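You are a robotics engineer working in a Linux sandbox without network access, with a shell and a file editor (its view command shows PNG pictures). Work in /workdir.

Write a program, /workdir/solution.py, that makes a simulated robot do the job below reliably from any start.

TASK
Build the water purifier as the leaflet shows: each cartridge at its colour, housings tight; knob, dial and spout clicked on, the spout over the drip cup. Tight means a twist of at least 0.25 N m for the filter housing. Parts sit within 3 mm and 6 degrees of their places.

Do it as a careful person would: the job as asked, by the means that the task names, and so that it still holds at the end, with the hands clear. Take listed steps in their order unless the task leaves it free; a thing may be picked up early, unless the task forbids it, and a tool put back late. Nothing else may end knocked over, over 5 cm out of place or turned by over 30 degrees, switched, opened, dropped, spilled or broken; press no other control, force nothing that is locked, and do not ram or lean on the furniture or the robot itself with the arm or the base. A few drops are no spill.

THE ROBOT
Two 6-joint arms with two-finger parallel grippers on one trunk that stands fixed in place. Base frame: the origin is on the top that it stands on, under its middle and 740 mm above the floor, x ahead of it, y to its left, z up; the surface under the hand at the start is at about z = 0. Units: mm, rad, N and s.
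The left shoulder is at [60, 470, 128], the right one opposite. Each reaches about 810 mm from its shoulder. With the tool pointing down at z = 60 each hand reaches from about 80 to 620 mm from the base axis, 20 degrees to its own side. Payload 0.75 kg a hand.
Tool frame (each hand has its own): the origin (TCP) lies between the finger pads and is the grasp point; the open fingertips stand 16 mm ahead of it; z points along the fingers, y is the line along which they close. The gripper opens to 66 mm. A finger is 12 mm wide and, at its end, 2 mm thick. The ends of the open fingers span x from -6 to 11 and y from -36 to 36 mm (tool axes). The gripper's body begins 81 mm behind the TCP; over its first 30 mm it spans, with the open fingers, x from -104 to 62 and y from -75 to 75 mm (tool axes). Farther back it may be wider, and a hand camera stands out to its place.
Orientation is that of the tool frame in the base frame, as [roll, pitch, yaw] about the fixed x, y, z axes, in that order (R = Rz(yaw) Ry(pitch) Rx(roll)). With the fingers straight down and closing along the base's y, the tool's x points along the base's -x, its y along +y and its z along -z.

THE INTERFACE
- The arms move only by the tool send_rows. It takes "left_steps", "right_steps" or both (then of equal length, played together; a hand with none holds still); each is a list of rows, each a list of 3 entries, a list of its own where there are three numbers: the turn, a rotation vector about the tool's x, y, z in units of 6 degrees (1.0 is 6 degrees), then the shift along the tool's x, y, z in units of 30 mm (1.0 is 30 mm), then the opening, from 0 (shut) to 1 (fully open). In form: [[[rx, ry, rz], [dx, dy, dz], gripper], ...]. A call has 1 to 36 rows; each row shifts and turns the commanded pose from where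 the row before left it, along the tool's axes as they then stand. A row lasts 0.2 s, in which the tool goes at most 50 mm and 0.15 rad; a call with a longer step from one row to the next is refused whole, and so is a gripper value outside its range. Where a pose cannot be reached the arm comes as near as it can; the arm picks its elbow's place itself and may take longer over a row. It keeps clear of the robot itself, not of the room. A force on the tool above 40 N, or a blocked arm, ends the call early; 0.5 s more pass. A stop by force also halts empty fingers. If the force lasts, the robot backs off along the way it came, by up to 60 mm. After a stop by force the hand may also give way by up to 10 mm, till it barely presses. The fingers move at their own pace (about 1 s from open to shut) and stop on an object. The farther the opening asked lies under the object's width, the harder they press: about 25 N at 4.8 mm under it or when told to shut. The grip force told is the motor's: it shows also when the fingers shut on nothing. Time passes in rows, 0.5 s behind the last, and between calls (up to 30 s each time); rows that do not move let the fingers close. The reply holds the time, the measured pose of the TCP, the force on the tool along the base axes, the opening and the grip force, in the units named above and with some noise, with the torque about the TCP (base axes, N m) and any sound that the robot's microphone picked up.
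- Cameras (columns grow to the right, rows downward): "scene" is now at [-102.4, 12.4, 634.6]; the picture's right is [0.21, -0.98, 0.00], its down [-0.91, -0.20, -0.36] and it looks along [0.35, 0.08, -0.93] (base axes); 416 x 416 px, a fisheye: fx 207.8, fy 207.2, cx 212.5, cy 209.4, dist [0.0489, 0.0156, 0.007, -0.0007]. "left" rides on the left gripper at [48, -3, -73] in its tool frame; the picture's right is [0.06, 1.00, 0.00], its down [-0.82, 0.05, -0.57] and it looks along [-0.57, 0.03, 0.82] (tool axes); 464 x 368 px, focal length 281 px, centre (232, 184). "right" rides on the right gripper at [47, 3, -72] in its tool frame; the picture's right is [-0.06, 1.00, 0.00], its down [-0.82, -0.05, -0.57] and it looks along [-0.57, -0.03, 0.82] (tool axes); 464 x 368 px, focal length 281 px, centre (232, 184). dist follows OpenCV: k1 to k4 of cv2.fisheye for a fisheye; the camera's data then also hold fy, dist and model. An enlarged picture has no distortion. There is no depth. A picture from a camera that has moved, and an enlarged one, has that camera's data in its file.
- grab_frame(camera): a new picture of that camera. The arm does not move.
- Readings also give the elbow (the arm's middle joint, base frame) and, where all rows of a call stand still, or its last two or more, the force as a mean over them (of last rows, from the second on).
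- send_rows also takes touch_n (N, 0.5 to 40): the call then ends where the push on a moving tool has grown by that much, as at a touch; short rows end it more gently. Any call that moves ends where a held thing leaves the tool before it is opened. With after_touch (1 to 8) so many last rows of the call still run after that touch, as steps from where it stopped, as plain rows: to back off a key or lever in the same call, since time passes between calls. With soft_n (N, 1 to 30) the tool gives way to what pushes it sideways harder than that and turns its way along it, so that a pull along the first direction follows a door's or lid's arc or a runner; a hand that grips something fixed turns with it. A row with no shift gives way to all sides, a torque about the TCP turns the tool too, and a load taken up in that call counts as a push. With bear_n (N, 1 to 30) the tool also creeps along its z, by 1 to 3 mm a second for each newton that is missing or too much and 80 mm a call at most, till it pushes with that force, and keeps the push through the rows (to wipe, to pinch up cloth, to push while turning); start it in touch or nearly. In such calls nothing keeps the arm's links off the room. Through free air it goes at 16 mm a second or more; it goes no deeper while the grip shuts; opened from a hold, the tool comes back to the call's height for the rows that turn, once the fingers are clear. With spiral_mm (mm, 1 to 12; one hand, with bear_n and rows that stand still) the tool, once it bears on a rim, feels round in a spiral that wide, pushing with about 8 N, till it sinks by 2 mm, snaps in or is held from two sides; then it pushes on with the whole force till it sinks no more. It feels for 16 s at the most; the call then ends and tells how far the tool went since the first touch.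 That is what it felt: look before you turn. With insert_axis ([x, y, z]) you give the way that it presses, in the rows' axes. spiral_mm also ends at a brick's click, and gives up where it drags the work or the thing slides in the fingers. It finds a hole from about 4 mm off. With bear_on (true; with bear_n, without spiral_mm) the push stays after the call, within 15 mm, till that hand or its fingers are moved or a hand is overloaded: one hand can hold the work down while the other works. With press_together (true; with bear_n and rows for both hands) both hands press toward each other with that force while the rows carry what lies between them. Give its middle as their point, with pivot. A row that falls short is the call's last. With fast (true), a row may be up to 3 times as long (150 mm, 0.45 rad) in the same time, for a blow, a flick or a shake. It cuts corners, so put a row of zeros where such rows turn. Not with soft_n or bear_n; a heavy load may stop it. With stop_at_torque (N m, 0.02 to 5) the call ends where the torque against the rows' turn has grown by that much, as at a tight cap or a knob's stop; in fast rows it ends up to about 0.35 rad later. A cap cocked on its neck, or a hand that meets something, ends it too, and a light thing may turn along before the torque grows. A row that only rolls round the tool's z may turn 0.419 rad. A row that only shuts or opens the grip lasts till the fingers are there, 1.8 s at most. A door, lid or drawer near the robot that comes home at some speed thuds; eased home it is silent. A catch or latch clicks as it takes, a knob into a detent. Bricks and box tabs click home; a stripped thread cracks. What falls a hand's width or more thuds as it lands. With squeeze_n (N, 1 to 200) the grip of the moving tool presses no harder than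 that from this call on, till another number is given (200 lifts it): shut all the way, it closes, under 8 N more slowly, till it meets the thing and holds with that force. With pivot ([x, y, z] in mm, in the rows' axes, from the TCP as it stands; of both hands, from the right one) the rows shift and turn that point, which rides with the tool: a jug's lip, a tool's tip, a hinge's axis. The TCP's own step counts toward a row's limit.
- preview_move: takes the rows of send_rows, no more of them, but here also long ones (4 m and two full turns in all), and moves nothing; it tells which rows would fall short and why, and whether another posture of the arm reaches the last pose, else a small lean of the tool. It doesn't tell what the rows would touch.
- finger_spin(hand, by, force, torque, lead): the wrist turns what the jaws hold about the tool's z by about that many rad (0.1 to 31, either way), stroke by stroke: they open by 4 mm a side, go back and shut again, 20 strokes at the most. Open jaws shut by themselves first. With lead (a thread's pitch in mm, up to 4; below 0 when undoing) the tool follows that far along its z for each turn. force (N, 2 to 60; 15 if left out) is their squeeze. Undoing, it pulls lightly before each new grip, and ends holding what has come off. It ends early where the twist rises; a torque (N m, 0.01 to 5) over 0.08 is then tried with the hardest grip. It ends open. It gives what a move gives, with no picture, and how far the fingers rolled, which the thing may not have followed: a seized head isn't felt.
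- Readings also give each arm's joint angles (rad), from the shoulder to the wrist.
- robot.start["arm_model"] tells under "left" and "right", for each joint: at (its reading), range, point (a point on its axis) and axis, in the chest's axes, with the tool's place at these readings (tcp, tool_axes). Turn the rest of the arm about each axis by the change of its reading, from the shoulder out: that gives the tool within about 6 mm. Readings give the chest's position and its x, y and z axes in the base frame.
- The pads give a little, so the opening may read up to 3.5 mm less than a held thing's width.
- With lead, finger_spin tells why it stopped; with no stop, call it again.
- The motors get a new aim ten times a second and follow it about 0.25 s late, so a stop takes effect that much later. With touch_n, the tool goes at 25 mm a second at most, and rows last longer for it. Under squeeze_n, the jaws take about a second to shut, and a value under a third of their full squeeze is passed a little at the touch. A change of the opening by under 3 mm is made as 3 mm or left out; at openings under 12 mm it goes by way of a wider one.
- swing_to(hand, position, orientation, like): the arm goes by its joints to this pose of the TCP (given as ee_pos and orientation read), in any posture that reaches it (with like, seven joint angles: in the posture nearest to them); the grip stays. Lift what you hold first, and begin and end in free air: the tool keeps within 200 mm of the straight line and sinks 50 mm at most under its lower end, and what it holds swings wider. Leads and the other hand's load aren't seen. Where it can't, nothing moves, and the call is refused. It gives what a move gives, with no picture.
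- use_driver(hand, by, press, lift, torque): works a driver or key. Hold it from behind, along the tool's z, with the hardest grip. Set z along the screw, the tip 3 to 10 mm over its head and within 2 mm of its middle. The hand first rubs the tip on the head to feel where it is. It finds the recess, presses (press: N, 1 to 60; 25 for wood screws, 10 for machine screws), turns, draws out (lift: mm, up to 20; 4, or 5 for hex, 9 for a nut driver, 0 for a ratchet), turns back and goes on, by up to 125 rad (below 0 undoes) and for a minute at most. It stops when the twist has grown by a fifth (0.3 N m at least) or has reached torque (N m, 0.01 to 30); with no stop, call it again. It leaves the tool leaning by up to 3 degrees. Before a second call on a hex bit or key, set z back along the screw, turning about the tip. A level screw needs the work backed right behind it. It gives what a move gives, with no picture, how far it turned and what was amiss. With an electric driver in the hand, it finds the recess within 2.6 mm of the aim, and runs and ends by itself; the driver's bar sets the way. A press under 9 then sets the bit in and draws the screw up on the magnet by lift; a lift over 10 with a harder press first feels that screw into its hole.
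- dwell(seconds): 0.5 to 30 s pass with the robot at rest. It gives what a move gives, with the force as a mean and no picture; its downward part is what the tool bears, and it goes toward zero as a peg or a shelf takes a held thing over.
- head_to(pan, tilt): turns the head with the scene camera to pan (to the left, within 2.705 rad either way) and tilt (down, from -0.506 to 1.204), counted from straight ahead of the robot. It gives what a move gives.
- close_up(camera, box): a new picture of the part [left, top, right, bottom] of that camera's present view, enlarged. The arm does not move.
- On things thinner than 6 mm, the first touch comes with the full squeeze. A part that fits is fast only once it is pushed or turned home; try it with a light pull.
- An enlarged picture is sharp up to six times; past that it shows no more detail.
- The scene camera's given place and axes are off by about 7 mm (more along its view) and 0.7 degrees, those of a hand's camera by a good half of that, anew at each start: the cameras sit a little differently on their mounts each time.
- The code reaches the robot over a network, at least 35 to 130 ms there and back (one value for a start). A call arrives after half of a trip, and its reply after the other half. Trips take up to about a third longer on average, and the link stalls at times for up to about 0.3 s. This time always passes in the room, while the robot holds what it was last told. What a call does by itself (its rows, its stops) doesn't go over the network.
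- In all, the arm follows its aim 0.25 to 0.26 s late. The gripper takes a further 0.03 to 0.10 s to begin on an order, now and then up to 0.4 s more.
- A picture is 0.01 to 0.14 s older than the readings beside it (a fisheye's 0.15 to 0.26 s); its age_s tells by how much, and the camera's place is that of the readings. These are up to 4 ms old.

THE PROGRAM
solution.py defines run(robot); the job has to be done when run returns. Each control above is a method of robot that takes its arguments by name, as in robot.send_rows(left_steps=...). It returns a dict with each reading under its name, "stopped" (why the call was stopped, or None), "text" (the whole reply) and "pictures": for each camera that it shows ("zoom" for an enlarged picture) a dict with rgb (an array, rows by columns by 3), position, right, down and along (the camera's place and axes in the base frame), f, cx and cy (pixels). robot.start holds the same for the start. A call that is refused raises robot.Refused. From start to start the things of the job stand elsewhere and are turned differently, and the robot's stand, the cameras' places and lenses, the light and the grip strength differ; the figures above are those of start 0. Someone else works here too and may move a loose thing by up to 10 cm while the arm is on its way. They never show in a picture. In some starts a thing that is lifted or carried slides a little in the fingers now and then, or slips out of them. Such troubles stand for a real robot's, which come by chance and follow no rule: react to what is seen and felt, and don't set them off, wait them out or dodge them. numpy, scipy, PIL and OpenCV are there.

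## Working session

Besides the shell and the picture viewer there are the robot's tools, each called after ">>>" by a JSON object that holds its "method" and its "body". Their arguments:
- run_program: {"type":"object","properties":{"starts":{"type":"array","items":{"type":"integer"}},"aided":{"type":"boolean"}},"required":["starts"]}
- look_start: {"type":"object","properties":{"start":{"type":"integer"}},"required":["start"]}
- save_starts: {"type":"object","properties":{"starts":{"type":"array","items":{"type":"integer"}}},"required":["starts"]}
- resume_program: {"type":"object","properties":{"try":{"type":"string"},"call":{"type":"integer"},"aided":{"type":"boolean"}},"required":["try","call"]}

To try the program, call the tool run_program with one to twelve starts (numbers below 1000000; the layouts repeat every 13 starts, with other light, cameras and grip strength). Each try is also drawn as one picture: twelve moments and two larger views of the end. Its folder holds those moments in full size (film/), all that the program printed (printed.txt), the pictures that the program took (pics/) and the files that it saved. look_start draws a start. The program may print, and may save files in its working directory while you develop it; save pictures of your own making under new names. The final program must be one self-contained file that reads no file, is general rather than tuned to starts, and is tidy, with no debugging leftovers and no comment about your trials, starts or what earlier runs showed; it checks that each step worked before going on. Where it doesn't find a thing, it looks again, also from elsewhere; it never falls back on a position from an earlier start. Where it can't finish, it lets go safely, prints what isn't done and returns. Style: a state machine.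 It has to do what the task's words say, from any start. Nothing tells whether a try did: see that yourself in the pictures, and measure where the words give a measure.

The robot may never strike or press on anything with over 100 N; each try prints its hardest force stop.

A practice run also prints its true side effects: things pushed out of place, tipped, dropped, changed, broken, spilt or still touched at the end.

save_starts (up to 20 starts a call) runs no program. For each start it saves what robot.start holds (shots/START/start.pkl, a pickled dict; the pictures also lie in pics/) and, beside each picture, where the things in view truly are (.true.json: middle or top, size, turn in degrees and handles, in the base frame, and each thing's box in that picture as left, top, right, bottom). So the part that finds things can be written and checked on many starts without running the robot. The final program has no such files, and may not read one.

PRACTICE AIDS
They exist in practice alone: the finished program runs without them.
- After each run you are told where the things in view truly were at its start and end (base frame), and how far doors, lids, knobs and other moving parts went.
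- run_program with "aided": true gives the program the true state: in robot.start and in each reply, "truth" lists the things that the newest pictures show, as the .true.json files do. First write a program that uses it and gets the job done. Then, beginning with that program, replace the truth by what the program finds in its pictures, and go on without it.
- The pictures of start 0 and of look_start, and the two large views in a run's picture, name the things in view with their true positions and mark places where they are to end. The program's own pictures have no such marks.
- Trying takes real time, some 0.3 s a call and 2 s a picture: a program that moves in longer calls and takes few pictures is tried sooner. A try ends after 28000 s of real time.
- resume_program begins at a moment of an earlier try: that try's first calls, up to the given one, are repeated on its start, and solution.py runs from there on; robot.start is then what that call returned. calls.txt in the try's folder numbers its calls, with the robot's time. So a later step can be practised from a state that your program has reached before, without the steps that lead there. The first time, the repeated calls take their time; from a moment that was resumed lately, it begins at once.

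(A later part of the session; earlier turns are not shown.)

```bash
cd /workdir; for k in 56 58 59 60 63; do echo "=========== $k"; grep -v 'search\|^left\|^right\|^head\|seek\|^screw\|^twist' runs/043_start$k/log.txt | cut -c1-150 | awk '/PLAN filter housing/{f=1} f' | grep -v '^--' | awk '/^centred|^down/{n++; if(n>5) next} !/^centred|^down/{n=0} {print}' | head -48; done
```

```text
=========== 56
PLAN filter housing 2 right merit 1.88 seat leans 24 24 from [ 472.5  -425.76    0.04] truth [-0.7 -1.  -0.5  0.2  0. ]
sight filter housing 2 found 0.60/0.62 vis 0.84 [ 0.33 -0.31 -0.    2.21  2.2   1.74] truth [1.2 0.9 1.3 0.2 0. ]
grasp err 0.7 opening 53.5 force 27.2 shift [0.12 2.08 0.5 ]
   ! 554 stopped in row 5 (right hand): the held thing left the tool; the commanded pose is now the measured one []
TROUBLE bring the right arm was stopped: stopped in row 5 (right hand): the held thing left the tool; the commanded pose is now the measured one
PLAN filter housing 2 right merit 1.88 seat leans 24 24 from [ 477.66 -407.3     0.11] truth [-1.3 -1.6 -0.4  0.2  0. ]
sight filter housing 2 found 0.05/0.04 vis 0.81 [ 0.16  1.52  0.    1.16 -0.2  -1.04] truth [-47.2 -61.4  -1.5   1.8   0. ]
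TROUBLE locate the filter housing 2 is not where it was
PLAN filter housing 2 right merit 1.88 seat leans 24 24 from [ 526.95 -347.86    0.09] truth [-0.6 -1.6 -0.4  0.2  0. ]
sight filter housing 2 found 0.58/0.58 vis 0.87 [ 0.25 -0.42 -0.    1.85  1.57  1.09] truth [ 0.8 -0.3  0.7  0.3  0. ]
grasp err 0.7 opening 53.5 force 27.9 shift [0.7  0.12 0.59]
base found 0.44 vis 0.01 [ 0.03  0.01 -0.19  2.   -0.17  0.18] sd [0.63 0.86 0.68]
base found 0.70 vis 0.05 [-0.04  0.01  0.1   1.7  -0.42  0.49] sd [0.76 0.9  0.57]
grip 0.58/0.74 vis 0.59 [ 0.44 -0.24 -0.19  0.13 -0.01  1.44] opening 53.5 truth [0.7 0.4 0.4 0.7 1. ] before [0.1 0.  1.8 0.2 1. ]
centred 1.0 [ -0.35  -0.35 110.81]
down to 99 [ 0.17  0.43 96.04] [5.1, 6.9, 1.9]
centred 0.4 [-0.27 -0.23 17.24]
down to 8 [ 1.24  1.43 10.49] [2.7, 3.1, -0.2]
down to 8 [0.15 0.17 9.31] [-3.1, -5.8, -6.3]
TRUTH filter housing 2 [-31.  34.] z[41.0, 154.0] tilt 0 yaw 31 base [368.0, -38.0, 28.0] -89.0
stroke right 37 [394.52  -3.68 116.  ] 0.0
   ! 664 stopped in row 21 (right hand): the torque grew by the amount asked; the commanded pose is now the measured one []
   ! 674 stopped in row 16 (right hand): the torque grew by the amount asked; the commanded pose is now the measured one []
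   ! 686 stopped in row 3 (right hand): the torque grew by the amount asked; the commanded pose is now the measured one []
TROUBLE leave_housing a straight move leaves the arm's reach
TRUTH filter housing 2 [-30.  34.] z[31.0, 144.0] tilt 0 yaw 181 base [367.0, -39.0, 28.0] -89.0
stroke right 37 [394.52  -3.68 106.  ] 0.0
TROUBLE seize no free way for the arm
stroke right 37 [394.52  -3.68 106.  ] 0.0
   ! 698 None ['right hand out of reach, approached as far as the arm can: row 8 (row 8: joint 6 at its end (1 is at the shoulder); short by 27.0 mm a
TROUBLE seize the right arm was stopped: out of reach
stroke right 37 [394.52  -3.68 106.  ] 0.0
   ! 718 stopped in row 3 (right hand): the torque grew by the amount asked; the commanded pose is now the measured one []
TROUBLE leave_housing a straight move leaves the arm's reach
TRUTH filter housing 2 [-30.  34.] z[31.0, 144.0] tilt 0 yaw 180 base [367.0, -39.0, 28.0] -89.0
stroke right 37 [394.52  -3.68 106.  ] 0.0
TROUBLE seize no free way for the arm
stroke right 37 [394.52  -3.68 106.  ] 0.0
TROUBLE seize no free way for the arm
stroke right 37 [394.52  -3.68 106.  ] 0.0
TROUBLE seize no free way for the arm
stroke right 37 [394.52  -3.68 106.  ] 0.0
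TROUBLE seize no free way for the arm
stroke right 37 [394.52  -3.68 106.  ] 0.0
TROUBLE seize no free way for the arm
=========== 58
PLAN filter housing 2 right merit 1.19 seat leans 42 48 from [ 333.52 -608.25   28.13] truth [ 3.7 -1.  -1.4 90.5 91. ]
sight filter housing 2 found 0.87/0.96 vis 0.52 [ 0.67 -0.51 -1.13 -0.96  3.4  -1.4 ] truth [ 3.6  1.7 -1.9 89.6 91. ]
grasp err 0.5 opening 53.6 force 32.2 shift [-0.33  0.36 -0.63]
base found 0.00 vis 0.00 [0. 0. 0. 0. 0. 0.] sd [1.2  1.2  0.71]
base found 0.59 vis 0.06 [-0.02  0.01 -0.06 -0.93 -1.35  0.14] sd [0.82 0.83 0.57]
grip 0.69/0.85 vis 0.43 [-0.11  1.34 -0.28 -0.45 -1.6  -0.31] opening 53.6 truth [ 2.7 -0.1 -1.   2.   2. ] before [ 1.3  1.1 -1.7  0.6  2. ]
centred 0.5 [  0.26   0.45 110.  ]
down to 99 [ -1.47   0.75 101.54] [-2.0, -2.0, -2.0]
down to 99 [-0.91 -0.75 99.49] [-1.2, -1.0, -3.0]
centred 0.6 [-0.3   0.5  17.55]
down to 8 [ 1.97  0.38 11.77] [-0.8, -3.1, 0.9]
TRUTH filter housing 2 [-30.  35.] z[41.0, 154.0] tilt 0 yaw -25 base [387.0, -43.0, 28.0] -82.0
stroke right 16 [413.29  -9.18 128.  ] 7.999999999999981
   ! 448 stopped in row 20 (right hand): the torque grew by the amount asked; the commanded pose is now the measured one []
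TROUBLE leave_housing a straight move leaves the arm's reach
TRUTH filter housing 2 [-31.  35.] z[31.0, 144.0] tilt 0 yaw 148 base [387.0, -44.0, 28.0] -82.0
stroke right 16 [413.29  -9.18 118.  ] 7.999999999999981
   ! 465 None ['right hand out of reach, approached as far as the arm can: row 1 (row 1: joint 3 at its end (1 is at the shoulder); short by 7.0 mm an
TROUBLE seize the right arm was stopped: out of reach
stroke right 16 [413.29  -9.18 118.  ] 7.999999999999981
   ! 472 None ['right hand out of reach, approached as far as the arm can: row 1 (row 1: joint 3 at its end (1 is at the shoulder); short by 11.0 mm a
TROUBLE seize the right arm was stopped: out of reach
stroke right 16 [413.29  -9.18 118.  ] 7.999999999999981
   ! 495 stopped in row 3 (right hand): the torque grew by the amount asked; the commanded pose is now the measured one []
TROUBLE leave_housing a straight move leaves the arm's reach
TRUTH filter housing 2 [-31.  35.] z[31.0, 144.0] tilt 0 yaw 148 base [387.0, -44.0, 28.0] -82.0
stroke right 16 [413.29  -9.18 118.  ] 7.999999999999981
   ! 516 stopped in row 3 (right hand): the torque grew by the amount asked; the commanded pose is now the measured one []
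TROUBLE leave_housing a straight move leaves the arm's reach
TRUTH filter housing 2 [-31.  35.] z[31.0, 144.0] tilt 0 yaw 147 base [387.0, -44.0, 28.0] -82.0
stroke right 16 [413.29  -9.18 118.  ] 7.999999999999981
   ! 539 stopped in row 3 (right hand): the torque grew by the amount asked; the commanded pose is now the measured one []
TROUBLE leave_housing a straight move leaves the arm's reach
TRUTH filter housing 2 [-31.  35.] z[31.0, 144.0] tilt 0 yaw 147 base [387.0, -44.0, 28.0] -82.0
stroke right 16 [413.29  -9.18 118.  ] 7.999999999999981
   ! 565 stopped in row 3 (right hand): the torque grew by the amount asked; the commanded pose is now the measured one []
TROUBLE leave_housing a straight move leaves the arm's reach
TRUTH filter housing 2 [-31.  35.] z[31.0, 144.0] tilt 0 yaw 147 base [387.0, -44.0, 28.0] -82.0
stroke right 16 [413.29  -9.18 118.  ] 7.999999999999981
   ! 595 stopped in row 3 (right hand): the torque grew by the amount asked; the commanded pose is now the measured one []
TROUBLE leave_housing a straight move leaves the arm's reach
TRUTH filter housing 2 [-31.  35.] z[31.0, 144.0] tilt 0 yaw 147 base [387.0, -44.0, 28.0] -82.0
stroke right 16 [413.29  -9.18 118.  ] 7.999999999999981
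   ! 615 stopped in row 5 (right hand): the force on the tool changed by as much as was asked; the commanded pose now lies on the row's line, as far a
TROUBLE seize the right arm was stopped: stopped in row 5 (right hand): the force on the tool changed by as much as was asked; the commanded pose now 
stroke right 16 [413.29  -9.18 118.  ] 7.999999999999981
   ! 629 stopped in row 5 (right hand): the force on the tool changed by as much as was asked; the commanded pose now lies on the row's line, as far a
TROUBLE seize the right arm was stopped: stopped in row 5 (right hand): the force on the tool changed by as much as was asked; the commanded pose now 
=========== 59
PLAN filter housing 2 right merit 1.97 seat leans 8 8 from [ 460.53 -356.72   -0.2 ] truth [-3.8  0.1 -0.7  0.3  0. ]
sight filter housing 2 found 0.71/0.73 vis 0.97 [-0.06 -0.02 -0.01  3.4  -2.42 -0.17] truth [-0.5 -2.2 -0.9  0.3  0. ]
grasp err 0.9 opening 53.2 force 22.6 shift [ 0.03 -0.19 -0.19]
   ! 275 stopped in row 8 (right hand): the held thing left the tool; the commanded pose is now the measured one []
TROUBLE bring the right arm was stopped: stopped in row 8 (right hand): the held thing left the tool; the commanded pose is now the measured one
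PLAN filter housing 2 right merit 0.96 seat leans 60 31 from [514.48 -61.23  28.81] truth [-0.2 -2.5 -1.5 91.3 91. ]
sight filter housing 2 found 0.49/0.58 vis 1.00 [-0.15 -0.01 -1.68  4.35 -5.11 -1.59] truth [ 2.6 -7.2 -2.9 91.2 91. ]
grasp err 0.7 opening 53.5 force 23.1 shift [-0.73  1.05  1.76]
base found 0.67 vis 0.45 [-0.04  0.05  0.06 -0.43 -0.02  0.05] sd [0.2  0.16 0.39]
base found 0.62 vis 0.07 [ 0.01 -0.04 -0.02  1.03  0.56 -0.55] sd [0.87 0.8  0.57]
grip 0.60/0.70 vis 0.61 [-0.26  0.89 -0.15  1.37  0.02 -0.22] opening 53.5 truth [ 1.1 -3.3 -0.   0.5  1. ] before [ 1.6 -4.8 -0.9  0.6  1. ]
centred 1.3 [  0.11   0.19 111.28]
down to 99 [ 0.01 -0.53 99.44] [-3.0, -2.9, -3.0]
centred 0.6 [ 0.4   0.18 17.85]
down to 8 [ 1.98 -0.29 11.1 ] [0.1, -1.5, 1.4]
down to 8 [ 1.81 -0.11 11.13] [3.8, 2.9, 4.4]
TRUTH filter housing 2 [-31.  34.] z[41.0, 154.0] tilt 0 yaw 106 base [266.0, 8.0, 28.0] -170.0
stroke left 37 [303.35 -18.34 140.  ] 0.0
   ! 352 stopped in row 3 (left hand): the torque grew by the amount asked; the commanded pose is now the measured one []
   ! 361 stopped in row 28 (left hand): the torque grew by the amount asked; the commanded pose is now the measured one []
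   ! 370 stopped in row 31 (left hand): the torque grew by the amount asked; the commanded pose is now the measured one []
TRUTH filter housing 2 [-31.  34.] z[31.0, 144.0] tilt 0 yaw 280 base [266.0, 8.0, 28.0] -170.0
PLAN filter housing 1 right merit 0.78 seat leans 19 85 from [ 587.42 -195.35   28.22] truth [-1.6 -3.8 -1.3 90.6 91. ]
sight filter housing 1 found 0.66/0.75 vis 1.00 [-0.01 -0.01  0.09  1.42 -0.53 -0.14] truth [-0.1 -4.3 -1.5 90.6 91. ]
grasp err 1.0 opening 53.5 force 22.4 shift [0.15 0.2  0.  ]
base found 0.96 vis 0.04 [-0.03 -0.01 -0.06  1.36 -1.69 -0.33] sd [0.45 0.36 0.68]
base found 0.63 vis 0.08 [ 0.02 -0.04 -0.16 -0.43  1.84 -0.41] sd [0.94 0.93 0.6 ]
grip 0.54/0.63 vis 0.76 [0.09 0.3  0.19 0.4  0.43 1.13] opening 53.2 truth [ 2.7 -3.3 -2.7  0.6  2. ] before [ 3.4 -4.5 -2.9  1.   2. ]
centred 0.7 [  0.43  -0.21 109.53]
down to 99 [ -0.83  -0.41 100.36] [8.2, 7.0, -0.9]
centred 0.9 [-0.16 -0.54 18.25]
down to 8 [ 2.6   0.85 10.99] [11.7, 8.1, -1.6]
down to 8 [ 2.97  0.59 11.05] [-12.3, -6.8, -2.7]
TRUTH filter housing 1 [-31.  34.] z[31.0, 144.0] tilt 0 yaw 280 ; [-115.   33.] z[41.0, 154.0] tilt 0 yaw 113 base [266.0, 8.0, 28.0] -170.0
stroke right 22 [386.06  -3.65 128.  ] 3.99999999999995
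   ! 428 stopped in row 11 (right hand): the force on the tool changed by as much as was asked; the commanded pose now lies on the row's line, as far 
TROUBLE seize the right arm was stopped: stopped in row 11 (right hand): the force on the tool changed by as much as was asked; the commanded pose now
stroke right 22 [386.06  -3.65 128.  ] 3.99999999999995
   ! 445 stopped in row 1 (right hand): the force on the tool passed its limit at 40 N (the readings are from after the stop); the commanded pose is n
TROUBLE seize the right arm was stopped: stopped in row 1 (right hand): the force on the tool passed its limit at 40 N (the readings are from after th
stroke right 22 [386.06  -3.65 128.  ] 3.99999999999995
   ! 478 stopped in row 22 (right hand): the torque grew by the amount asked; the commanded pose is now the measured one []
   ! 495 stopped in row 3 (right hand): the torque grew by the amount asked; the commanded pose is now the measured one []
   ! 534 stopped in row 4 (right hand): the torque grew by the amount asked; the commanded pose is now the measured one []
   ! 545 stopped in row 28 (right hand): the torque grew by the amount asked; the commanded pose is now the measured one []
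TROUBLE leave_housing a straight move leaves the arm's reach
TRUTH filter housing 1 [-31.  35.] z[31.0, 144.0] tilt 0 yaw 280 ; [-116.   35.] z[31.0, 144.0] tilt 0 yaw 220 base [265.0, 7.0, 28.0] -170.0
stroke right 22 [386.06  -3.65 118.  ] 3.99999999999995
=========== 60
PLAN filter housing 2 right merit 1.86 seat leans 16 16 from [ 434.03 -399.62   -0.08] truth [-0.3  3.2 -0.6  0.3  0. ]
sight filter housing 2 found 0.73/0.75 vis 0.94 [ 0.21 -0.27 -0.02  4.52 -3.61  1.47] truth [ 4.  -0.7  0.9  0.6  0. ]
grasp err 0.8 opening 53.0 force 25.9 shift [ 1.4  -0.6   1.95]
base found 0.76 vis 0.28 [-0.    0.01  0.21  0.51  1.65  0.61] sd [0.24 0.18 0.34]
base found 0.73 vis 0.05 [ 0.01  0.   -0.01 -0.02  0.08 -0.03] sd [0.87 0.77 0.57]
grip 0.64/0.66 vis 0.61 [ 0.49 -0.11 -0.07  1.24  1.19 -4.14] opening 53.2 truth [ 0.2 -0.7  0.9  0.4  1. ] before [ 0.3  1.7 -2.7  0.5  1. ]
centred 2.1 [ -0.04  -0.05 107.87]
down to 99 [ 0.71 -1.23 97.65] [0.8, 2.2, -1.5]
centred 1.0 [ 0.22  0.01 18.47]
down to 8 [ 0.26  3.05 13.46] [1.6, 0.7, 2.2]
down to 8 [ 0.29  2.93 13.45] [-0.9, -0.8, 1.2]
TRUTH filter housing 2 [-31.  35.] z[41.0, 154.0] tilt 0 yaw 188 base [265.0, 42.0, 28.0] -179.0
stroke left 37 [293.92   8.04 140.  ] 0.0
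   ! 357 stopped in row 27 (left hand): the torque grew by the amount asked; the commanded pose is now the measured one []
TRUTH filter housing 2 [-31.  35.] z[31.0, 144.0] tilt 0 yaw 1 base [265.0, 42.0, 28.0] -179.0
PLAN filter housing 1 right merit 1.29 seat leans 42 48 from [ 473.58 -322.05   28.18] truth [-0.3  2.4 -1.2 90.4 91. ]
sight filter housing 1 found 0.79/0.86 vis 0.51 [-0.01 -0.04 -0.01  0.79 -3.38 -1.74] truth [ 0.5 -1.  -3.  90.5 91. ]
grasp err 0.5 opening 53.6 force 25.5 shift [ 0.37  0.22 -0.57]
base found 0.00 vis 0.00 [0. 0. 0. 0. 0. 0.] sd [1.2  1.2  0.71]
base found 0.00 vis 0.00 [0. 0. 0. 0. 0. 0.] sd [1.2  1.2  0.71]
grip 0.65/0.72 vis 0.56 [-0.58  0.5   0.66  1.04  0.06  1.03] opening 53.6 truth [0.5 0.4 1.7 1.5 2. ] before [1.  0.8 3.1 0.7 2. ]
centred 0.9 [  0.24  -0.41 110.77]
down to 99 [ 0.82  0.41 98.33] [2.7, 2.3, 0.1]
centred 0.5 [ 0.08  0.44 17.53]
down to 8 [ 1.9   1.09 12.01] [0.1, 0.0, -0.1]
down to 8 [ 1.87  1.24 12.02] [0.3, 0.2, 0.4]
TROUBLE insert the filter housing 1 does not go on
base found 0.00 vis 0.00 [0. 0. 0. 0. 0. 0.] sd [1.2  1.2  0.71]
grip 0.65/0.71 vis 0.55 [-0.96 -0.08  0.95  1.65 -0.51 -0.28] opening 53.6 truth [ 1.3 -3.6  1.4  1.6  1. ] before [ 1.4 -2.4  2.4  0.3  1. ]
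base found 0.00 vis 0.00 [0. 0. 0. 0. 0. 0.] sd [1.2  1.2  0.71]
base found 0.69 vis 0.04 [ 0.    0.03 -0.03 -0.86  0.33  0.26] sd [0.96 0.91 0.6 ]
grip 0.63/0.75 vis 0.47 [ 1.08 -1.09 -1.03 -0.3   0.48 -2.28] opening 53.6 truth [ 0.6 -5.1  0.8  1.6  1. ] before [ 0.1 -4.3 -0.8  0.6  1. ]
centred 1.2 [ -0.34  -0.69 109.04]
down to 99 [  2.77  -0.05 101.73] [3.2, 2.5, 0.4]
down to 99 [ 0.54 -0.96 97.79] [2.7, 4.3, -0.3]
centred 0.8 [-0.66 -0.09 17.89]
down to 8 [ 2.4   2.48 13.48] [4.3, 3.5, 2.6]
TRUTH filter housing 1 [-115.   34.] z[41.0, 154.0] tilt 0 yaw -258 ; [-31.  34.] z[31.0, 144.0] tilt 0 yaw -358 base [266.0, 39.0, 28.0] 179.0
stroke left 37 [377.92   8.04 140.  ] 0.0
   ! 643 stopped in row 16 (left hand): the torque grew by the amount asked; the commanded pose is now the measured one []
   ! 671 stopped in row 11 (left hand): the torque grew by the amount asked; the commanded pose is now the measured one []
TROUBLE leave_housing a straight move leaves the arm's reach
TRUTH filter housing 1 [-115.   33.] z[31.0, 144.0] tilt 0 yaw 277 ; [-31.  34.] z[31.0, 144.0] tilt 0 yaw 2 base [268.0, 43.0, 28.0] -179.0
stroke left 37 [377.92   8.04 130.  ] 0.0
   ! 699 stopped in row 3 (left hand): the torque grew by the amount asked; the commanded pose is now the measured one []
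TROUBLE leave_housing a straight move leaves the arm's reach
TRUTH filter housing 1 [-115.   33.] z[31.0, 144.0] tilt 0 yaw 276 ; [-31.  34.] z[31.0, 144.0] tilt 0 yaw 2 base [268.0, 43.0, 28.0] -179.0
stroke left 37 [377.92   8.04 130.  ] 0.0
=========== 63
PLAN filter housing 2 right merit 0.91 seat leans 35 56 from [ 531.37 -428.5    28.87] truth [ 1.8  1.1 -0.8 90.7 91. ]
sight filter housing 2 found 0.66/0.73 vis 0.51 [ 0.29  0.76 -0.05  2.9   0.08 -2.96] truth [ 4.7  1.3 -3.  89.9 91. ]
grasp err 0.8 opening 53.5 force 26.8 shift [0.41 0.41 0.07]
base found 0.00 vis 0.00 [0. 0. 0. 0. 0. 0.] sd [1.2  1.2  0.71]
base found 0.66 vis 0.02 [ 0.01 -0.02 -0.05 -0.12  1.08 -0.34] sd [0.86 0.94 0.6 ]
grip 0.45/0.58 vis 0.42 [-0.26  0.74  0.01  0.61 -1.26 -2.54] opening 53.5 truth [ 0.6 -0.9 -0.2  1.1  2. ] before [-1.5  1.5 -1.2  0.4  2. ]
centred 1.8 [  0.39  -0.1  108.25]
down to 99 [ 0.62 -0.09 98.8 ] [-0.3, -0.6, -2.1]
centred 0.5 [ 0.31  0.31 17.59]
down to 8 [ 2.35  0.58 12.66] [6.8, 2.8, 3.4]
down to 8 [ 2.25  0.58 12.76] [-3.5, -2.2, -2.4]
   ! 426 stopped in row 3 (right hand): the force on the tool changed by as much as was asked; the commanded pose now lies on the row's line, as far a
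TROUBLE insert the right arm was stopped: stopped in row 3 (right hand): the force on the tool changed by as much as was asked; the commanded pose now
   ! 429 stopped in row 15 (right hand): the held thing left the tool; the commanded pose is now the measured one []
TROUBLE withdraw the right arm was stopped: stopped in row 15 (right hand): the held thing left the tool; the commanded pose is now the measured one
TRUTH filter housing 2 [-31.  34.] z[41.0, 154.0] tilt 0 yaw 19 base [361.0, -5.0, 28.0] -103.0
stroke left 37 [403.03  16.62 128.  ] 0.0
   ! 478 stopped in row 22 (left hand): the torque grew by the amount asked; the commanded pose is now the measured one []
TROUBLE leave_housing a straight move leaves the arm's reach
TRUTH filter housing 2 [-30.  34.] z[31.0, 144.0] tilt 0 yaw 200 base [361.0, -4.0, 28.0] -103.0
stroke left 37 [403.03  16.62 118.  ] 0.0
   ! 507 stopped in row 3 (left hand): the torque grew by the amount asked; the commanded pose is now the measured one []
TROUBLE leave_housing a straight move leaves the arm's reach
TRUTH filter housing 2 [-30.  34.] z[31.0, 144.0] tilt 0 yaw 200 base [361.0, -4.0, 28.0] -103.0
stroke left 37 [403.03  16.62 118.  ] 0.0
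   ! 534 stopped in row 3 (left hand): the torque grew by the amount asked; the commanded pose is now the measured one []
TROUBLE leave_housing a straight move leaves the arm's reach
TRUTH filter housing 2 [-30.  34.] z[31.0, 144.0] tilt 0 yaw 200 base [361.0, -4.0, 28.0] -103.0
stroke left 37 [403.03  16.62 118.  ] 0.0
TROUBLE seize no free way for the arm
stroke left 37 [403.03  16.62 118.  ] 0.0
TROUBLE seize no free way for the arm
stroke left 37 [403.03  16.62 118.  ] 0.0
TROUBLE seize no free way for the arm
stroke left 37 [403.03  16.62 118.  ] 0.0
   ! 565 stopped in row 3 (left hand): the torque grew by the amount asked; the commanded pose is now the measured one []
TROUBLE leave_housing a straight move leaves the arm's reach
TRUTH filter housing 2 [-30.  34.] z[31.0, 144.0] tilt 0 yaw 199 base [361.0, -4.0, 28.0] -103.0
stroke left 37 [403.03  16.62 118.  ] 0.0
   ! 590 stopped in row 3 (left hand): the torque grew by the amount asked; the commanded pose is now the measured one []
TROUBLE leave_housing a straight move leaves the arm's reach
TRUTH filter housing 2 [-30.  34.] z[31.0, 144.0] tilt 0 yaw 199 base [361.0, -4.0, 28.0] -103.0
stroke left 37 [403.03  16.62 118.  ] 0.0
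   ! 613 stopped in row 3 (left hand): the torque grew by the amount asked; the commanded pose is now the measured one []
TROUBLE leave_housing a straight move leaves the arm's reach
TRUTH filter housing 2 [-30.  34.] z[31.0, 144.0] tilt 0 yaw 199 base [361.0, -4.0, 28.0] -103.0
```

```bash
cd /workdir; sed -n 150,365p dev/src/20_shapes.py
```

```text
            rows.append(shape.edges(eye - at))
            rows[-1][:, :3] += at
        return np.concatenate(rows)


class Slab:
    """A square-edged block that lies on z = 0."""
    round = False

    def __init__(self, half_length, half_width, height, pitch=2.5):
        self.half, self.height, self.pitch = (half_length, half_width), height, pitch
        self.solids = [box((-half_length, -half_width, 0), (half_length, half_width, height))]
        self.centre, self.radius = UP * height / 2, half_width
        self.samples = grid(np.linspace(4 - half_length, half_length - 4, 9),
                            np.linspace(4 - half_width, half_width - 4, 4), [height])

    def edges(self, eye):
        rows = []
        for out, along, reach, length in sides(self.half):
            ends = [out * reach + sign * along * length for sign in (-1, 1)]
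            facing = eye @ out > reach
            rows.append(line_edge(*(ends + UP * self.height), self.pitch, weight=0.5 if facing else 1.0))
            if facing:
                rows.append(line_edge(*ends, self.pitch, weight=0.5))
        return np.concatenate(rows)


class SwanNeck:
    """The spout: a socket about z, and a tube that rises from it, arches along x and points down again."""
    round = False

    def __init__(self, socket, tube, top, reach, bends, mouth):
        self.socket, self.tube, self.reach = socket, tube, reach
        self.radius, self.height = reach / 2 + socket.radius, top + tube
        self.centre, self.size = np.array([reach / 2, 0, top / 2]), np.hypot(2 * self.radius, self.height)
        arc = np.linspace(0, np.pi / 2, 9)
        corner = np.stack([1 - np.cos(arc), 0 * arc, np.sin(arc) - 1], 1)
        line = np.vstack([(0, 0, socket.height), corner * bends[0] + (0, 0, top),
                          corner[::-1] * (-bends[1], 0, bends[1]) + (reach, 0, top), (reach, 0, mouth)])
        run = np.r_[0, np.cumsum(np.linalg.norm(np.diff(line, axis=0), axis=1))]
        self.middle = np.stack([np.interp(np.linspace(0, run[-1], 90), run, c) for c in line.T], 1)
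        self.samples = np.vstack([socket.samples[::4], self.middle[::3]])
        self.solids = self.blinds = socket.solids + [
            rod(line[a], line[b], tube + 1) for a, b in ((0, 1), (1, 5), (5, 9), (9, 10), (10, 14), (14, 18), (18, 19))]

    def edges(self, eye):
        along = unit(np.gradient(self.middle, axis=0))
        out = np.cross(along, unit(eye - self.middle))
        plain = np.linalg.norm(out, axis=1) > 0.3
        rows = [edge_rows(self.middle + side * self.tube * unit(out), along)[plain] for side in (-1, 1)]
        rows = np.concatenate(rows + [self.socket.edges(eye)])
        sight = unit(eye - rows[:, :3])[:, None]
        gap = self.middle - rows[:, None, :3]
        ahead = (gap * sight).sum(-1)
        behind_tube = (ahead > 2) & ((gap ** 2).sum(-1) - ahead ** 2 < (self.tube - 0.6) ** 2)
        return rows[~behind_tube.any(1)]


class About:
    """A shape whose frame is shifted to another of its points."""
    round = False

    def __init__(self, shape, point):
        self.shape, self.point = shape, point

    def edges(self, eye):
        rows = self.shape.edges(eye + self.point)
        rows[:, :3] -= self.point
        return rows


class Fingers:
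    """Both fingers at an opening, in the tool's frame."""
    round = False
    tip_near, tip_far = np.array([8.4, 0.25, 16.0]), np.array([-2.05, 0.2, 16.0])
    outer_near, inner_far = np.array([13.4, 12.5, -10.0]), np.array([-15.2, 3.9, -20.0])

    def __init__(self, opening):
        self.opening = opening

    def corners(self, points, side):
        return (np.array(points, float) + Y_AXIS * self.opening / 2) * (1, side, 1)

    def edges(self, eye):
        rows = []
        for side in (-1, 1):
            a, b, c, d = self.corners([self.outer_near, self.tip_near, self.tip_far, self.inner_far], side)
            inward = -side * Y_AXIS
            rows += [line_edge(a, b + 0.1 * (a - b), 1.0, out=X_AXIS, kind=DARK_INSIDE),
                     line_edge(b + 0.1 * (c - b), c + 0.1 * (b - c), 0.7, out=inward, kind=DARK_INSIDE),
                     line_edge(c + 0.05 * (d - c), d, 1.3, out=inward, kind=DARK_INSIDE)]
        return np.concatenate(rows)

    def hulls(self):
        root = [(24, 2, -42), (24, 23, -42), (-24, 2, -42), (-24, 23, -42), (26, 3, -52), (26, 24, -52),
                (-26, 3, -52), (-26, 24, -52)]
        tip = [self.tip_near, self.tip_far, self.tip_near + 1.5 * Y_AXIS, self.outer_near, self.inner_far]
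        carrier = [(27 * np.cos(a), y, 27 * np.sin(a) - 50) for a in np.arange(-1, 5) * 35 * DEG for y in (11, 50)]
        slide = grid((-22, 22), (3, 52), (-52, -78))
        return [self.corners(points, side) for points in (root + tip, carrier, slide) for side in (-1, 1)]


RING = Lathe([(24.8, 0, 0), (28.7, 0, 0), (29.5, 0.8, 0), (29.5, 4.2, 0), (28.7, 5, 0), (24.8, 5, 0), (24, 4.2, 0),
              (24, 0.8, 0)], DARK_INSIDE, within=(26.8, 2.5, 2.5))
CARTRIDGE = Lathe([(7.6, 0, 0.5), (19.3, 0, 0), (19.9, 1, 0), (19.8, 94.7, 0.7), (7.6, 94.7, 1)], within=(15, 4, 91))
NUT = Lathe([(23.9, 0, 0.5), (29.3, 0, 0.5), (29.3, 14, 0.5), (23.9, 14, 1)])
HOLLOW = Lathe([(0, 14, -1), (23.7, 14, -1), (23.7, 105.6, 0.7), (21.4, 108, 0), (0, 108, -1)])
HOUSING = ClearLathe([(0, 14, -1), (27, 14, -1), (27, 107, 0), (26.2, 110, 0), (24, 112.2, 0), (21, 113, 0),
                      (0, 113, -1)], HOLLOW, NUT, within=(20, 35, 104))
DIAL = Lathe([(0, 0, 0), (19.7, 0, 0), (19.7, 12.4, 0.3), (18.5, 14, 0.3), (0, 14, 0)], pitch=2, within=(16, 4, 12))
KNOB = Lathe([(0, 0, 0), (14.6, 0, 0), (14.6, 18.3, 0.3), (13.5, 20, 0.3), (0, 20, 0)], pitch=1.7, within=(11, 4, 17))
CUP = Lathe([(0, 0, 0), (26, 0, 0), (27, 1, 0), (27, 22, 1), (24.1, 22, 1), (24.1, 17, 0.3), (20.9, 17, 0.5),
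             (20.9, 5, 0.3), (0, 5, 0)], within=(21, 3, 14))
GRILLE = Lathe([(0, 0, 0), (22, 0, 0), (23.5, 1.5, 0), (23.5, 9, 0.7), (0, 9, 0)], within=(20.5, 7, 9))
COLLAR = Lathe([(9.5, 0, 0), (18, 0, 0), (18, 8, 0.5), (16, 10, 0.5), (9.5, 10, 1)], pitch=1.7, within=(13.5, 8, 10))
SOCKET = Lathe([(0, 0, 0), (11, 0, 0), (11, 29, 0.5), (10.4, 30.2, 0.5), (5, 30.2, -1), (0, 30.2, 0)], pitch=2,
               within=(7, 4, 27))
SPOUT = SwanNeck(SOCKET, tube=4.85, top=120.0, reach=68.0, bends=(37.0, 21.0), mouth=74.0)
RING_BOARD = Slab(125, 30.5, 7, pitch=5)
PEG_BLOCK = Slab(32, 28, 10)
SPOUT_ON_PEG = pose_of(turn(1, 3.5 * DEG), (-13.5, 0, 12))
SPOUT_LOOSE = pose_of(turn(1, 5 * DEG), (-1.5, 0, -0.8))  # how it sags when it is let go on its stub
PEG_TOP = 37.0
RIBS = 14.0  # the height at which the rings lie on their board
RING_BOARD.solids.append(box((-125, -16, 0), (125, 16, RIBS - 1)))
BASE = PurifierBase()


# ------------------------------------------------------------------- parts

@dataclass(frozen=True)
class Hold:
    """A way to take a part."""
    height: float      # over its foot, where the pads meet its axis
    past: float = 0.0  # how far the fingertips reach beyond that point
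    cost: float = 0.0
    sides: int = 1     # from how many sides, evenly spread
    out: float = 0.0   # how far that point lies off the axis, which makes for a poor push


@dataclass(frozen=True, eq=False)
class Kind:
    """A kind of part: how it is held and how it goes on."""
    shape: object
    width: float  # between the fingers
    holds: tuple
    rest: float   # height of its foot over the deck when it is home
    entry: float  # how far above that it first meets what it goes on
    drop: float = 0.0  # how far over its rest it is let go
    wall: float = 0.0  # radius at which it is taken by its wall
    clicks: bool = False
    long: bool = False  # whether the hand that holds it sees too little of it


SEAL = Kind(RING, 5.5, (Hold(1.5),), rest=0, entry=16, drop=14, wall=27)
FILTER = Kind(CARTRIDGE, 40, (Hold(80, 8), Hold(60, 8, 0.3)), rest=16, entry=14)
BOWL = Kind(HOUSING, 54, (Hold(95, 8), Hold(65, 8, 0.3)), rest=5, entry=106, drop=10, long=True)
MONTH_DIAL = Kind(DIAL, 39.5, (Hold(3),), rest=3, entry=9, clicks=True)
FLOW_KNOB = Kind(KNOB, 29.5, (Hold(6),), rest=3, entry=9, clicks=True)
DRIP_CUP = Kind(CUP, 54, (Hold(9),), rest=0, entry=5)
DRIP_GRILLE = Kind(GRILLE, 47, (Hold(4.5),), rest=16, entry=6)
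SPOUT_COLLAR = Kind(COLLAR, 36, (Hold(2),), rest=0, entry=25)
SWAN_NECK = Kind(SPOUT, 10, (Hold(88, 13, 0, 2), Hold(52, 11, 0.4, 24), Hold(52, 5, 0.8, 24),
                             Hold(120, 13, 0.2, 2, out=38)), rest=10.3, entry=15, clicks=True, long=True)

# Colours, as the ranges of lightness and of blueness against the table.
WHITE = (0.33, 2.0), (-0.25, 0.12)
PALE = (0.1, 2.0), (-0.2, 0.1)
GREY = (-0.9, -0.1), (-0.08, 0.12)
BLACK = (-4.0, -0.55), (-0.8, 0.25)
BLUE = (-0.8, 0.5), (0.6, 3.0)
CLEAR = (-0.45, 0.25), (0.05, 0.45)
ORANGE = (-0.8, 0.5), (-4.0, -1.25)
WOOD = (-0.9, 0.3), (-1.25, -0.45)
CHROME = (-1.5, 2.0), (-0.45, -0.025)
MIRROR = (-1.5, 2.0), (-0.45, 0.1)  # chrome over the white base


@dataclass(eq=False)
class Part:
    name: str
    kind: Kind
    colour: tuple
    seat: np.ndarray         # where it belongs, in the frame of the purifier's base
    pose: np.ndarray = None  # where it is, if that is known
    home: bool = False       # whether it is on its seat
    done: bool = False       # whether it is also fast there
    losses: tuple = ()       # the poses from which it has gone missing since it was last lifted
    turned: float = 0.0      # how far it has been screwed on
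    tries: int = 0

    @property
    def solids(self):
        return [solid.placed(self.pose) for solid in self.kind.shape.solids]

    def lose(self, pose):
        self.losses, self.pose, self.home = (*self.losses, pose), None, False

    def swap(self, twin):
        """Lets a part just like this one take its role."""
        self.pose, self.losses, twin.pose, twin.losses = twin.pose, twin.losses, self.pose, self.losses


def leaflet_steps():
    """The parts in the leaflet's order."""
    steps = [(f"sealing ring {i + 1}", SEAL, BLACK, at) for i, at in enumerate(BASE.heads)]
    steps += [(f"{name} cartridge", FILTER, colour, at)
              for name, colour, at in zip(("sediment", "carbon", "membrane"), (WHITE, BLACK, BLUE), BASE.heads)]
    steps += [(f"filter housing {i + 1}", BOWL, CLEAR, BASE.heads[i]) for i in (1, 0, 2)]
    steps += [("month dial", MONTH_DIAL, ORANGE, BASE.dial_post), ("flow knob", FLOW_KNOB, BLUE, BASE.knob_post),
              ("drip cup", DRIP_CUP, GREY, BASE.seat), ("drip grille", DRIP_GRILLE, PALE, BASE.seat),
              ("spout collar", SPOUT_COLLAR, CHROME, BASE.stub), ("spout", SWAN_NECK, CHROME, BASE.stub)]
    return [Part(name, kind, colour, pose_of(turn(2, -92 * DEG), at + UP * kind.rest))
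            for name, kind, colour, at in steps]
```

```bash
cd /workdir; for k in 52 54 55 62; do echo "=========== $k"; grep -v 'search\|^left\|^right\|^head\|seek\|^screw\|^twist' runs/043_start$k/log.txt | cut -c1-130 | awk '/PLAN filter housing/{f=1} /PLAN month/{f=0} f' | grep  '^PLAN\|^grip\|^down to 8\|^stroke' ; done; grep -h 'down to\|^PLAN' runs/043_start{52,55,62}/log.txt | awk '/PLAN/{f=($0~/cartridge/)} f' | cut -c1-100 | head -40
```

```text
=========== 52
PLAN filter housing 2 right merit 1.96 seat leans 8 8 from [ 492.07 -294.34   -0.19] truth [-4.8 -2.3 -0.7  0.4  0. ]
grip 0.61/0.65 vis 0.66 [-0.09 -0.12 -0.04 -0.96 -1.    1.03] opening 53.5 truth [-1.  -1.6  0.5  0.5  0. ] before [-1.7 -2.9  1.4
down to 8 [ 1.47 -0.48  9.89] [-4.3, -7.1, -5.5]
stroke left 37 [286.84  -8.37 140.  ] 0.0
PLAN filter housing 1 right merit 1.08 seat leans 25 65 from [ 497.69 -380.4    28.54] truth [-5.9 -0.6 -0.6 90.1 91. ]
grip 0.53/0.60 vis 0.72 [ 0.22 -0.42  0.31 -0.9   0.34  0.1 ] opening 53.5 truth [ 1.7 -4.3 -0.8  1.3  2. ] before [ 1.2 -4.  -0. 
down to 8 [ 1.54 -0.91 10.71] [4.8, 2.5, 0.4]
down to 8 [ 1.05 -0.48 10.73] [-5.4, -2.0, -1.1]
stroke right 37 [364.03 -41.5  140.  ] 0.0
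PLAN filter housing 3 right merit 1.28 (array([ 290., -460.]), np.float64(0.0)) leans 17 75 from [ 409.42 -143.54   28.18] truth [
grip 0.48/0.50 vis 0.55 [-0.5  -3.15  1.28  0.31 -0.38 -1.59] opening 53.2 truth [-2.2 -6.  -1.9  3.4  1. ] before [-1.7 -6.4 -1.6
PLAN filter housing 3 right merit 1.63 seat leans 15 16 from [ 294.4  -461.02   -1.04] truth [ 0.  -3.4 -1.5  0.6  0. ]
grip 0.58/0.64 vis 0.75 [ 0.24  0.1   0.08 -0.24 -0.23 -0.09] opening 52.8 truth [ 0.1 -2.5 -0.1  0.2  0. ] before [ 0.2 -2.1 -0.1
down to 8 [-0.36  1.8  12.38] [-1.4, -2.8, -2.6]
down to 8 [-0.53  1.04 12.27] [-0.9, -2.0, -1.6]
down to 8 [ 0.1  -0.57 11.35] [-3.6, -5.6, -2.4]
down to 8 [ 0.13 -0.58 11.16] [-2.8, -3.0, -2.4]
stroke left 37 [209.65  24.77 140.  ] 0.0
=========== 54
PLAN filter housing 2 right merit 1.84 seat leans 24 24 from [ 369.05 -222.55   -0.07] truth [ 1.5 -0.6 -0.6  0.1  0. ]
grip 0.62/0.75 vis 0.62 [-0.32 -0.22  0.11 -1.15 -0.23  1.09] opening 53.2 truth [ 0.1 -0.4  0.1  0.1  0. ] before [-0.3 -2.   0.7
down to 8 [ 1.67  1.62 10.2 ] [2.1, 3.6, -1.2]
down to 8 [ 1.68  1.52 10.2 ] [2.3, 2.7, -1.8]
stroke left 37 [335.93  27.37 140.  ] 0.0
PLAN filter housing 1 right merit 1.53 (array([ 270., -360.]), np.float64(0.0)) leans 25 65 from [ 582.2  -462.91   28.71] truth [
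grip 0.50/0.47 vis 0.84 [ 0.3  -0.18  0.54 -1.11  0.22 -0.56] opening 53.6 truth [ 6.2 -0.6  1.9  1.2  2. ] before [5.7 0.3 2.6 0.
PLAN filter housing 1 right merit 1.43 seat leans 37 37 from [ 271.8  -359.44    1.23] truth [ 5.7 -1.2  0.7  0.5  0. ]
grip 0.66/0.81 vis 0.65 [ 0.46  0.41 -0.41 -1.34 -0.37  2.69] opening 52.8 truth [-0.3  1.4 -0.   1.   0. ] before [-1.9 -0.6  1.3
down to 8 [0.58 1.51 8.64] [4.5, 8.6, 3.8]
stroke left 37 [341.21 111.21 140.  ] 0.0
PLAN filter housing 3 right merit 0.92 seat leans 20 75 from [ 432.26 -336.38   28.28] truth [ 1.4  0.4 -1.5 90.7 91. ]
grip 0.58/0.68 vis 0.48 [-0.26  0.28  1.   -1.24  0.04  3.24] opening 52.8 truth [ 0.2 -1.6  0.5  1.4  1. ] before [ 3.1 -3.3  0.1
down to 8 [-0.29  0.03 11.14] [4.4, 2.8, 0.8]
down to 8 [-0.4   0.18 11.15] [3.2, 1.9, 0.6]
stroke right 37 [330.64 -56.46 140.  ] 0.0
=========== 55
PLAN filter housing 2 right merit 1.49 seat leans 24 24 from [ 420.71 -282.08   -0.12] truth [ 3.1  0.5 -0.6  0.2  0. ]
grip 0.56/0.68 vis 0.53 [ 0.06 -0.52 -0.03 -0.37 -0.16  1.29] opening 53.5 truth [-1.5  1.3 -0.3  0.7  1. ] before [-1.3  0.1  0.7
down to 8 [-0.94  0.7   8.99] [-1.0, -1.5, -3.4]
stroke left 37 [234.47  77.83 140.  ] 0.0
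PLAN filter housing 1 right merit 0.88 seat leans 60 31 from [ 486.85 -425.09   28.82] truth [ 3.5 -0.9 -1.1 91.  91. ]
grip 0.51/0.55 vis 0.76 [-0.22 -1.95 -1.27 -1.26  0.22  0.79] opening 53.7 truth [-0.9  0.6 -0.6  2.5  2. ] before [-2.8  0.6  0.6
down to 8 [-0.48  1.34  9.52] [0.9, 3.6, -1.9]
stroke left 18 [152.41  59.89 140.  ] 3.99999999999995
PLAN filter housing 3 right merit 1.26 seat leans 43 48 from [ 433.86 -140.54   28.36] truth [ 3.8  0.2 -1.  90.4 91. ]
grip 0.57/0.64 vis 0.84 [ 0.77 -0.86  0.75  0.02  0.57 -0.12] opening 53.5 truth [-1.7  1.6  0.3  1.4  1. ] before [-1.9  2.1  0.1
down to 8 [ 0.92  1.71 11.84] [4.3, 6.3, 0.7]
down to 8 [ 0.94  1.7  11.84] [0.9, 2.2, 1.2]
stroke left 37 [316.53  95.77 140.  ] 0.0
=========== 62
PLAN filter housing 2 right merit 1.09 seat leans 43 48 from [ 495.39 -261.28   28.32] truth [ 3.2  1.1 -1.3 90.6 91. ]
grip 0.67/0.71 vis 0.68 [ 0.11 -0.15  0.19  0.09 -0.22 -0.92] opening 53.4 truth [-0.2  1.8 -0.5  1.   1. ] before [ 0.   2.6 -1.2
down to 8 [-0.47  1.44 11.66] [-0.5, 1.0, -1.4]
down to 8 [-0.48  1.64 11.6 ] [-0.8, -0.4, 0.3]
stroke left 37 [280.16  99.41 140.  ] 0.0
PLAN filter housing 1 right merit 1.39 (array([ 190., -100.]), np.float64(0.0)) leans 26 65 from [ 555.79 -491.13   29.31] truth [
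grip 0.61/0.68 vis 0.82 [-0.58 -0.12  0.15 -0.14  0.89 -1.09] opening 53.7 truth [1.9 1.2 2.1 0.7 1. ] before [0.5 1.7 1.7 0.6 1. 
PLAN filter housing 1 left merit 1.57 seat leans 24 24 from [189.4  -98.2    0.81] truth [0.6 2.  0.3 0.3 0. ]
grip 0.68/0.67 vis 0.64 [-0.55  0.08 -0.37  0.1   0.57 -0.02] opening 53.4 truth [-0.4  1.8 -0.   0.6  1. ] before [-0.1  0.9 -0.1
down to 8 [ 0.02  0.91 10.28] [-0.4, 0.3, 0.8]
down to 8 [-0.02  1.09 10.26] [-0.3, -0.4, 0.9]
stroke left 37 [196.31 104.44 140.  ] 0.0
PLAN filter housing 3 right merit 1.00 seat leans 26 65 from [ 560.46 -193.52   28.81] truth [ 2.7  0.5 -1.1 90.9 91. ]
grip 0.53/0.60 vis 0.76 [ 0.14 -0.04  0.18 -0.86  0.22  1.07] opening 53.4 truth [-0.1 -0.  -0.4  0.8  1. ] before [ 0.  -0.6  0.8
down to 8 [ 0.13 -0.76 10.1 ] [-5.5, -5.8, -1.9]
down to 8 [-0.65  0.99  9.24] [-6.1, -4.7, -4.3]
stroke left 37 [364.01  94.38 140.  ] 0.0
PLAN sediment cartridge right merit 2.36 seat leans 1 0 from [ 317.3  -368.21   -0.14] truth [-5.7  
down to 7 [ 0.03 -0.31  6.7 ] [1.9, 4.4, 0.8]
down to -2 [ 0.82  0.54 -0.89] [7.5, 9.3, 4.6]
PLAN carbon cartridge right merit 2.29 seat leans 0 0 from [ 260.48 -464.51   -0.14] truth [-6.7  2.
down to 7 [ 0.98 -0.55  6.65] [-0.7, -2.3, -3.6]
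down to -2 [ 1.36  0.49 -0.64] [4.6, 7.7, 2.4]
PLAN membrane cartridge right merit 1.91 seat leans 16 16 from [ 393.55 -255.58   -0.11] truth [-4.8
down to 7 [ 0.15  0.13 11.05] [1.5, 5.3, 0.9]
down to 7 [-0.05 -0.71  8.25] [1.9, 4.2, 0.3]
down to -2 [ 0.29 -0.57  1.14] [2.9, 6.0, 2.3]
down to -2 [0.53 0.1  1.34] [1.0, 3.1, 0.5]
PLAN sediment cartridge right merit 1.55 seat leans 36 37 from [ 348.34 -365.94   -0.21] truth [ 2.5
down to 7 [-0.58  1.01  5.78] [2.3, 4.5, 0.1]
down to -2 [-0.68  1.04 -0.36] [2.0, 5.4, 2.0]
PLAN carbon cartridge right merit 1.82 seat leans 24 24 from [ 286.31 -445.62   -0.26] truth [ 2.6  
down to 7 [-1.12  1.17  5.89] [2.6, 6.7, -1.2]
down to -2 [-1.18  1.32 -0.67] [5.3, 11.5, 4.5]
PLAN membrane cartridge right merit 1.97 seat leans 24 24 from [ 295.06 -241.4    -0.13] truth [ 1. 
down to 7 [-0.87  0.6   1.79] [1.6, 2.9, -2.3]
down to -2 [-0.57  2.33 -0.08] [4.1, 7.4, 3.1]
PLAN sediment cartridge right merit 1.59 seat leans 36 37 from [ 378.69 -316.89   -0.3 ] truth [ 2. 
down to 7 [-0.95  0.54  2.85] [1.9, 2.6, -0.5]
down to -2 [-1.98  1.76 -0.35] [0.7, 2.2, 1.6]
PLAN carbon cartridge right merit 1.87 seat leans 24 24 from [ 327.49 -446.21   -0.23] truth [ 0.9  
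down to 7 [-0.49  0.48 -0.32] [1.5, 4.0, -2.8]
down to -2 [-0.12  1.39 -0.73] [6.4, 12.0, 6.4]
PLAN membrane cartridge right merit 1.94 seat leans 31 31 from [ 373.45 -225.69   -0.12] truth [ 0.3
down to 7 [-0.7  -1.09  7.1 ] [-3.0, -6.3, -4.8]
down to -2 [-0.22 -0.31 -0.11] [-1.8, -4.5, -1.4]
```

```bash
cd /workdir; awk '$1>=412 && $1<=450 && $1 ~ /^[0-9]+$/ || /^# (--|TROUB|stroke)/ {print}' runs/043_start59/texts.txt | grep -A60 '^412\|^413' | head -50 | cut -c1-260; ls runs/043_start59/s04[0-5]*
```

```text
412 send_rows {'right_steps': 1} 804.6 right joints allow a turn about the tool's z of: [1.745, -4.189]
413 send_rows {'right_steps': 6, 'touch_n': 20} 807.2 right joints allow a turn about the tool's z of: [1.745, -4.189]
414 send_rows {'right_steps': 4, 'touch_n': 20} 808.9 right joints allow a turn about the tool's z of: [1.745, -4.189]
# -- 414 release 809 real 1697
415 send_rows {'right_steps': 1, 'squeeze_n': 200} 810.9 right joints allow a turn about the tool's z of: [1.745, -4.189]
416 send_rows {'right_steps': 9} 813.4 right joints allow a turn about the tool's z of: [1.745, -4.363]
# -- 416 inspect 813 real 1704
# -- 416 choose 813 real 1704
# -- 416 seize 813 real 1704
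# stroke right 22 [386.06  -3.65 128.  ] 3.99999999999995
417 send_rows {'right_steps': 1, 'squeeze_n': 200} 815.9 right joints allow a turn about the tool's z of: [1.745, -4.363]
418 send_rows {'right_steps': 19} 820.8 right joints allow a turn about the tool's z of: [3.142, -2.967]
419 send_rows {'right_steps': 18} 825.1 right joints allow a turn about the tool's z of: [4.363, -1.571]
420 send_rows {'right_steps': 1} 826.2 right joints allow a turn about the tool's z of: [4.363, -1.571]
421 send_rows {'right_steps': 1} 827.3 right joints allow a turn about the tool's z of: [4.363, -1.571]
422 send_rows {'right_steps': 1} 828.2 right joints allow a turn about the tool's z of: [4.363, -1.571]
423 send_rows {'right_steps': 1} 829.4 right joints allow a turn about the tool's z of: [4.363, -1.571]
424 send_rows {'right_steps': 1} 830.3 right joints allow a turn about the tool's z of: [4.363, -1.571]
425 send_rows {'right_steps': 1} 831.5 right joints allow a turn about the tool's z of: [4.363, -1.571]
426 send_rows {'right_steps': 1} 832.4 right joints allow a turn about the tool's z of: [4.363, -1.571]
427 send_rows {'right_steps': 1} 833.4 right joints allow a turn about the tool's z of: [4.363, -1.571]
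428 send_rows {'right_steps': 13, 'touch_n': 25} 836.6 right joints allow a turn about the tool's z of: [4.363, -1.571]|stopped in row 11 (right hand): the force on the tool changed by as much as was asked; the commanded pose now lies on the row's line, as far
429 swing_to {'hand': 'right', 'position': [388.06, -4.23, 177.68], 'like': [0.95, 0.87, 0.0, 0.36, 0.03, 1.82, -1.39], 'orientation': [-3.05, 0.05, -0.79]} 837.6 
# TROUBLE seize the right arm was stopped: stopped in row 11 (right hand): the force on the tool changed by as much as was asked; the commanded pose now lies on the row's line, as far along as the tool got
# -- 429 retreat 838 real 1743
430 send_rows {'right_steps': 1, 'squeeze_n': 200} 838.5 right joints allow a turn about the tool's z of: [4.363, -1.571]
431 swing_to {'hand': 'right', 'position': [386.92, -6.2, 178.13], 'like': [0.95, 0.87, 0.0, 0.35, 0.03, 1.83, -1.39], 'orientation': [-3.06, 0.05, -0.79]} 839.5 
# -- 431 choose 840 real 1748
# -- 431 seize 840 real 1748
# stroke right 22 [386.06  -3.65 128.  ] 3.99999999999995
432 send_rows {'right_steps': 1, 'squeeze_n': 200} 840.9 right joints allow a turn about the tool's z of: [4.363, -1.571]
433 send_rows {'right_steps': 6} 842.9 right joints allow a turn about the tool's z of: [4.363, -1.571]
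434 send_rows {'right_steps': 1} 843.9 right joints allow a turn about the tool's z of: [4.363, -1.571]
435 send_rows {'right_steps': 1} 844.9 right joints allow a turn about the tool's z of: [4.363, -1.571]
436 send_rows {'right_steps': 1} 845.9 right joints allow a turn about the tool's z of: [4.363, -1.571]
437 send_rows {'right_steps': 1} 847.0 right joints allow a turn about the tool's z of: [4.363, -1.571]
438 send_rows {'right_steps': 1} 848.2 right joints allow a turn about the tool's z of: [4.363, -1.571]
439 send_rows {'right_steps': 1} 849.3 right joints allow a turn about the tool's z of: [4.363, -1.571]
440 send_rows {'right_steps': 1} 850.3 right joints allow a turn about the tool's z of: [4.363, -1.571]
441 send_rows {'right_steps': 1} 851.2 right joints allow a turn about the tool's z of: [4.363, -1.571]
442 send_rows {'right_steps': 12, 'touch_n': 25} 855.0 right joints allow a turn about the tool's z of: [4.363, -1.571]
443 send_rows {'right_steps': 1} 856.1 right joints allow a turn about the tool's z of: [4.363, -1.571]
444 send_rows {'right_steps': 1} 857.1 right joints allow a turn about the tool's z of: [4.363, -1.571]
445 send_rows {'right_steps': 1} 858.3 right joints allow a turn about the tool's z of: [4.363, -1.571]|stops so far: 1, the hardest at 40 N|stopped in row 1 (right hand): the force on the tool passed its limit at 40 N (the readings are from after the stop); t
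446 swing_to {'hand': 'right', 'position': [382.77, 2.99, 145.59], 'like': [0.96, 0.91, 0.0, 0.39, 0.05, 1.79, -1.4], 'orientation': [-3.1, 0.05, -0.77]} 859.3 stops so far: 1, the hardest at 40 N
# TROUBLE seize the right arm was stopped: stopped in row 1 (right hand): the force on the tool passed its limit at 40 N (the readings are from after the stop); the commanded pose is now the measured one
# -- 446 retreat 859 real 1801
447 send_rows {'right_steps': 1, 'squeeze_n': 200} 860.2 right joints allow a turn about the tool's z of: [4.363, -1.571]|stops so far: 1, the hardest at 40 N
448 swing_to {'hand': 'right', 'position': [382.37, 2.87, 145.42], 'like': [0.96, 0.91, 0.0, 0.39, 0.05, 1.79, -1.4], 'orientation': [-3.1, 0.05, -0.77]} 861.3 stops so far: 1, the hardest at 40 N
# -- 448 choose 861 real 1806
runs/043_start59/s0402_insert.pkl
runs/043_start59/s0416_inspect.pkl
runs/043_start59/s0416_seize.pkl
runs/043_start59/s0429_retreat.pkl
runs/043_start59/s0431_seize.pkl
runs/043_start59/s0446_retreat.pkl
runs/043_start59/s0448_seize.pkl
```

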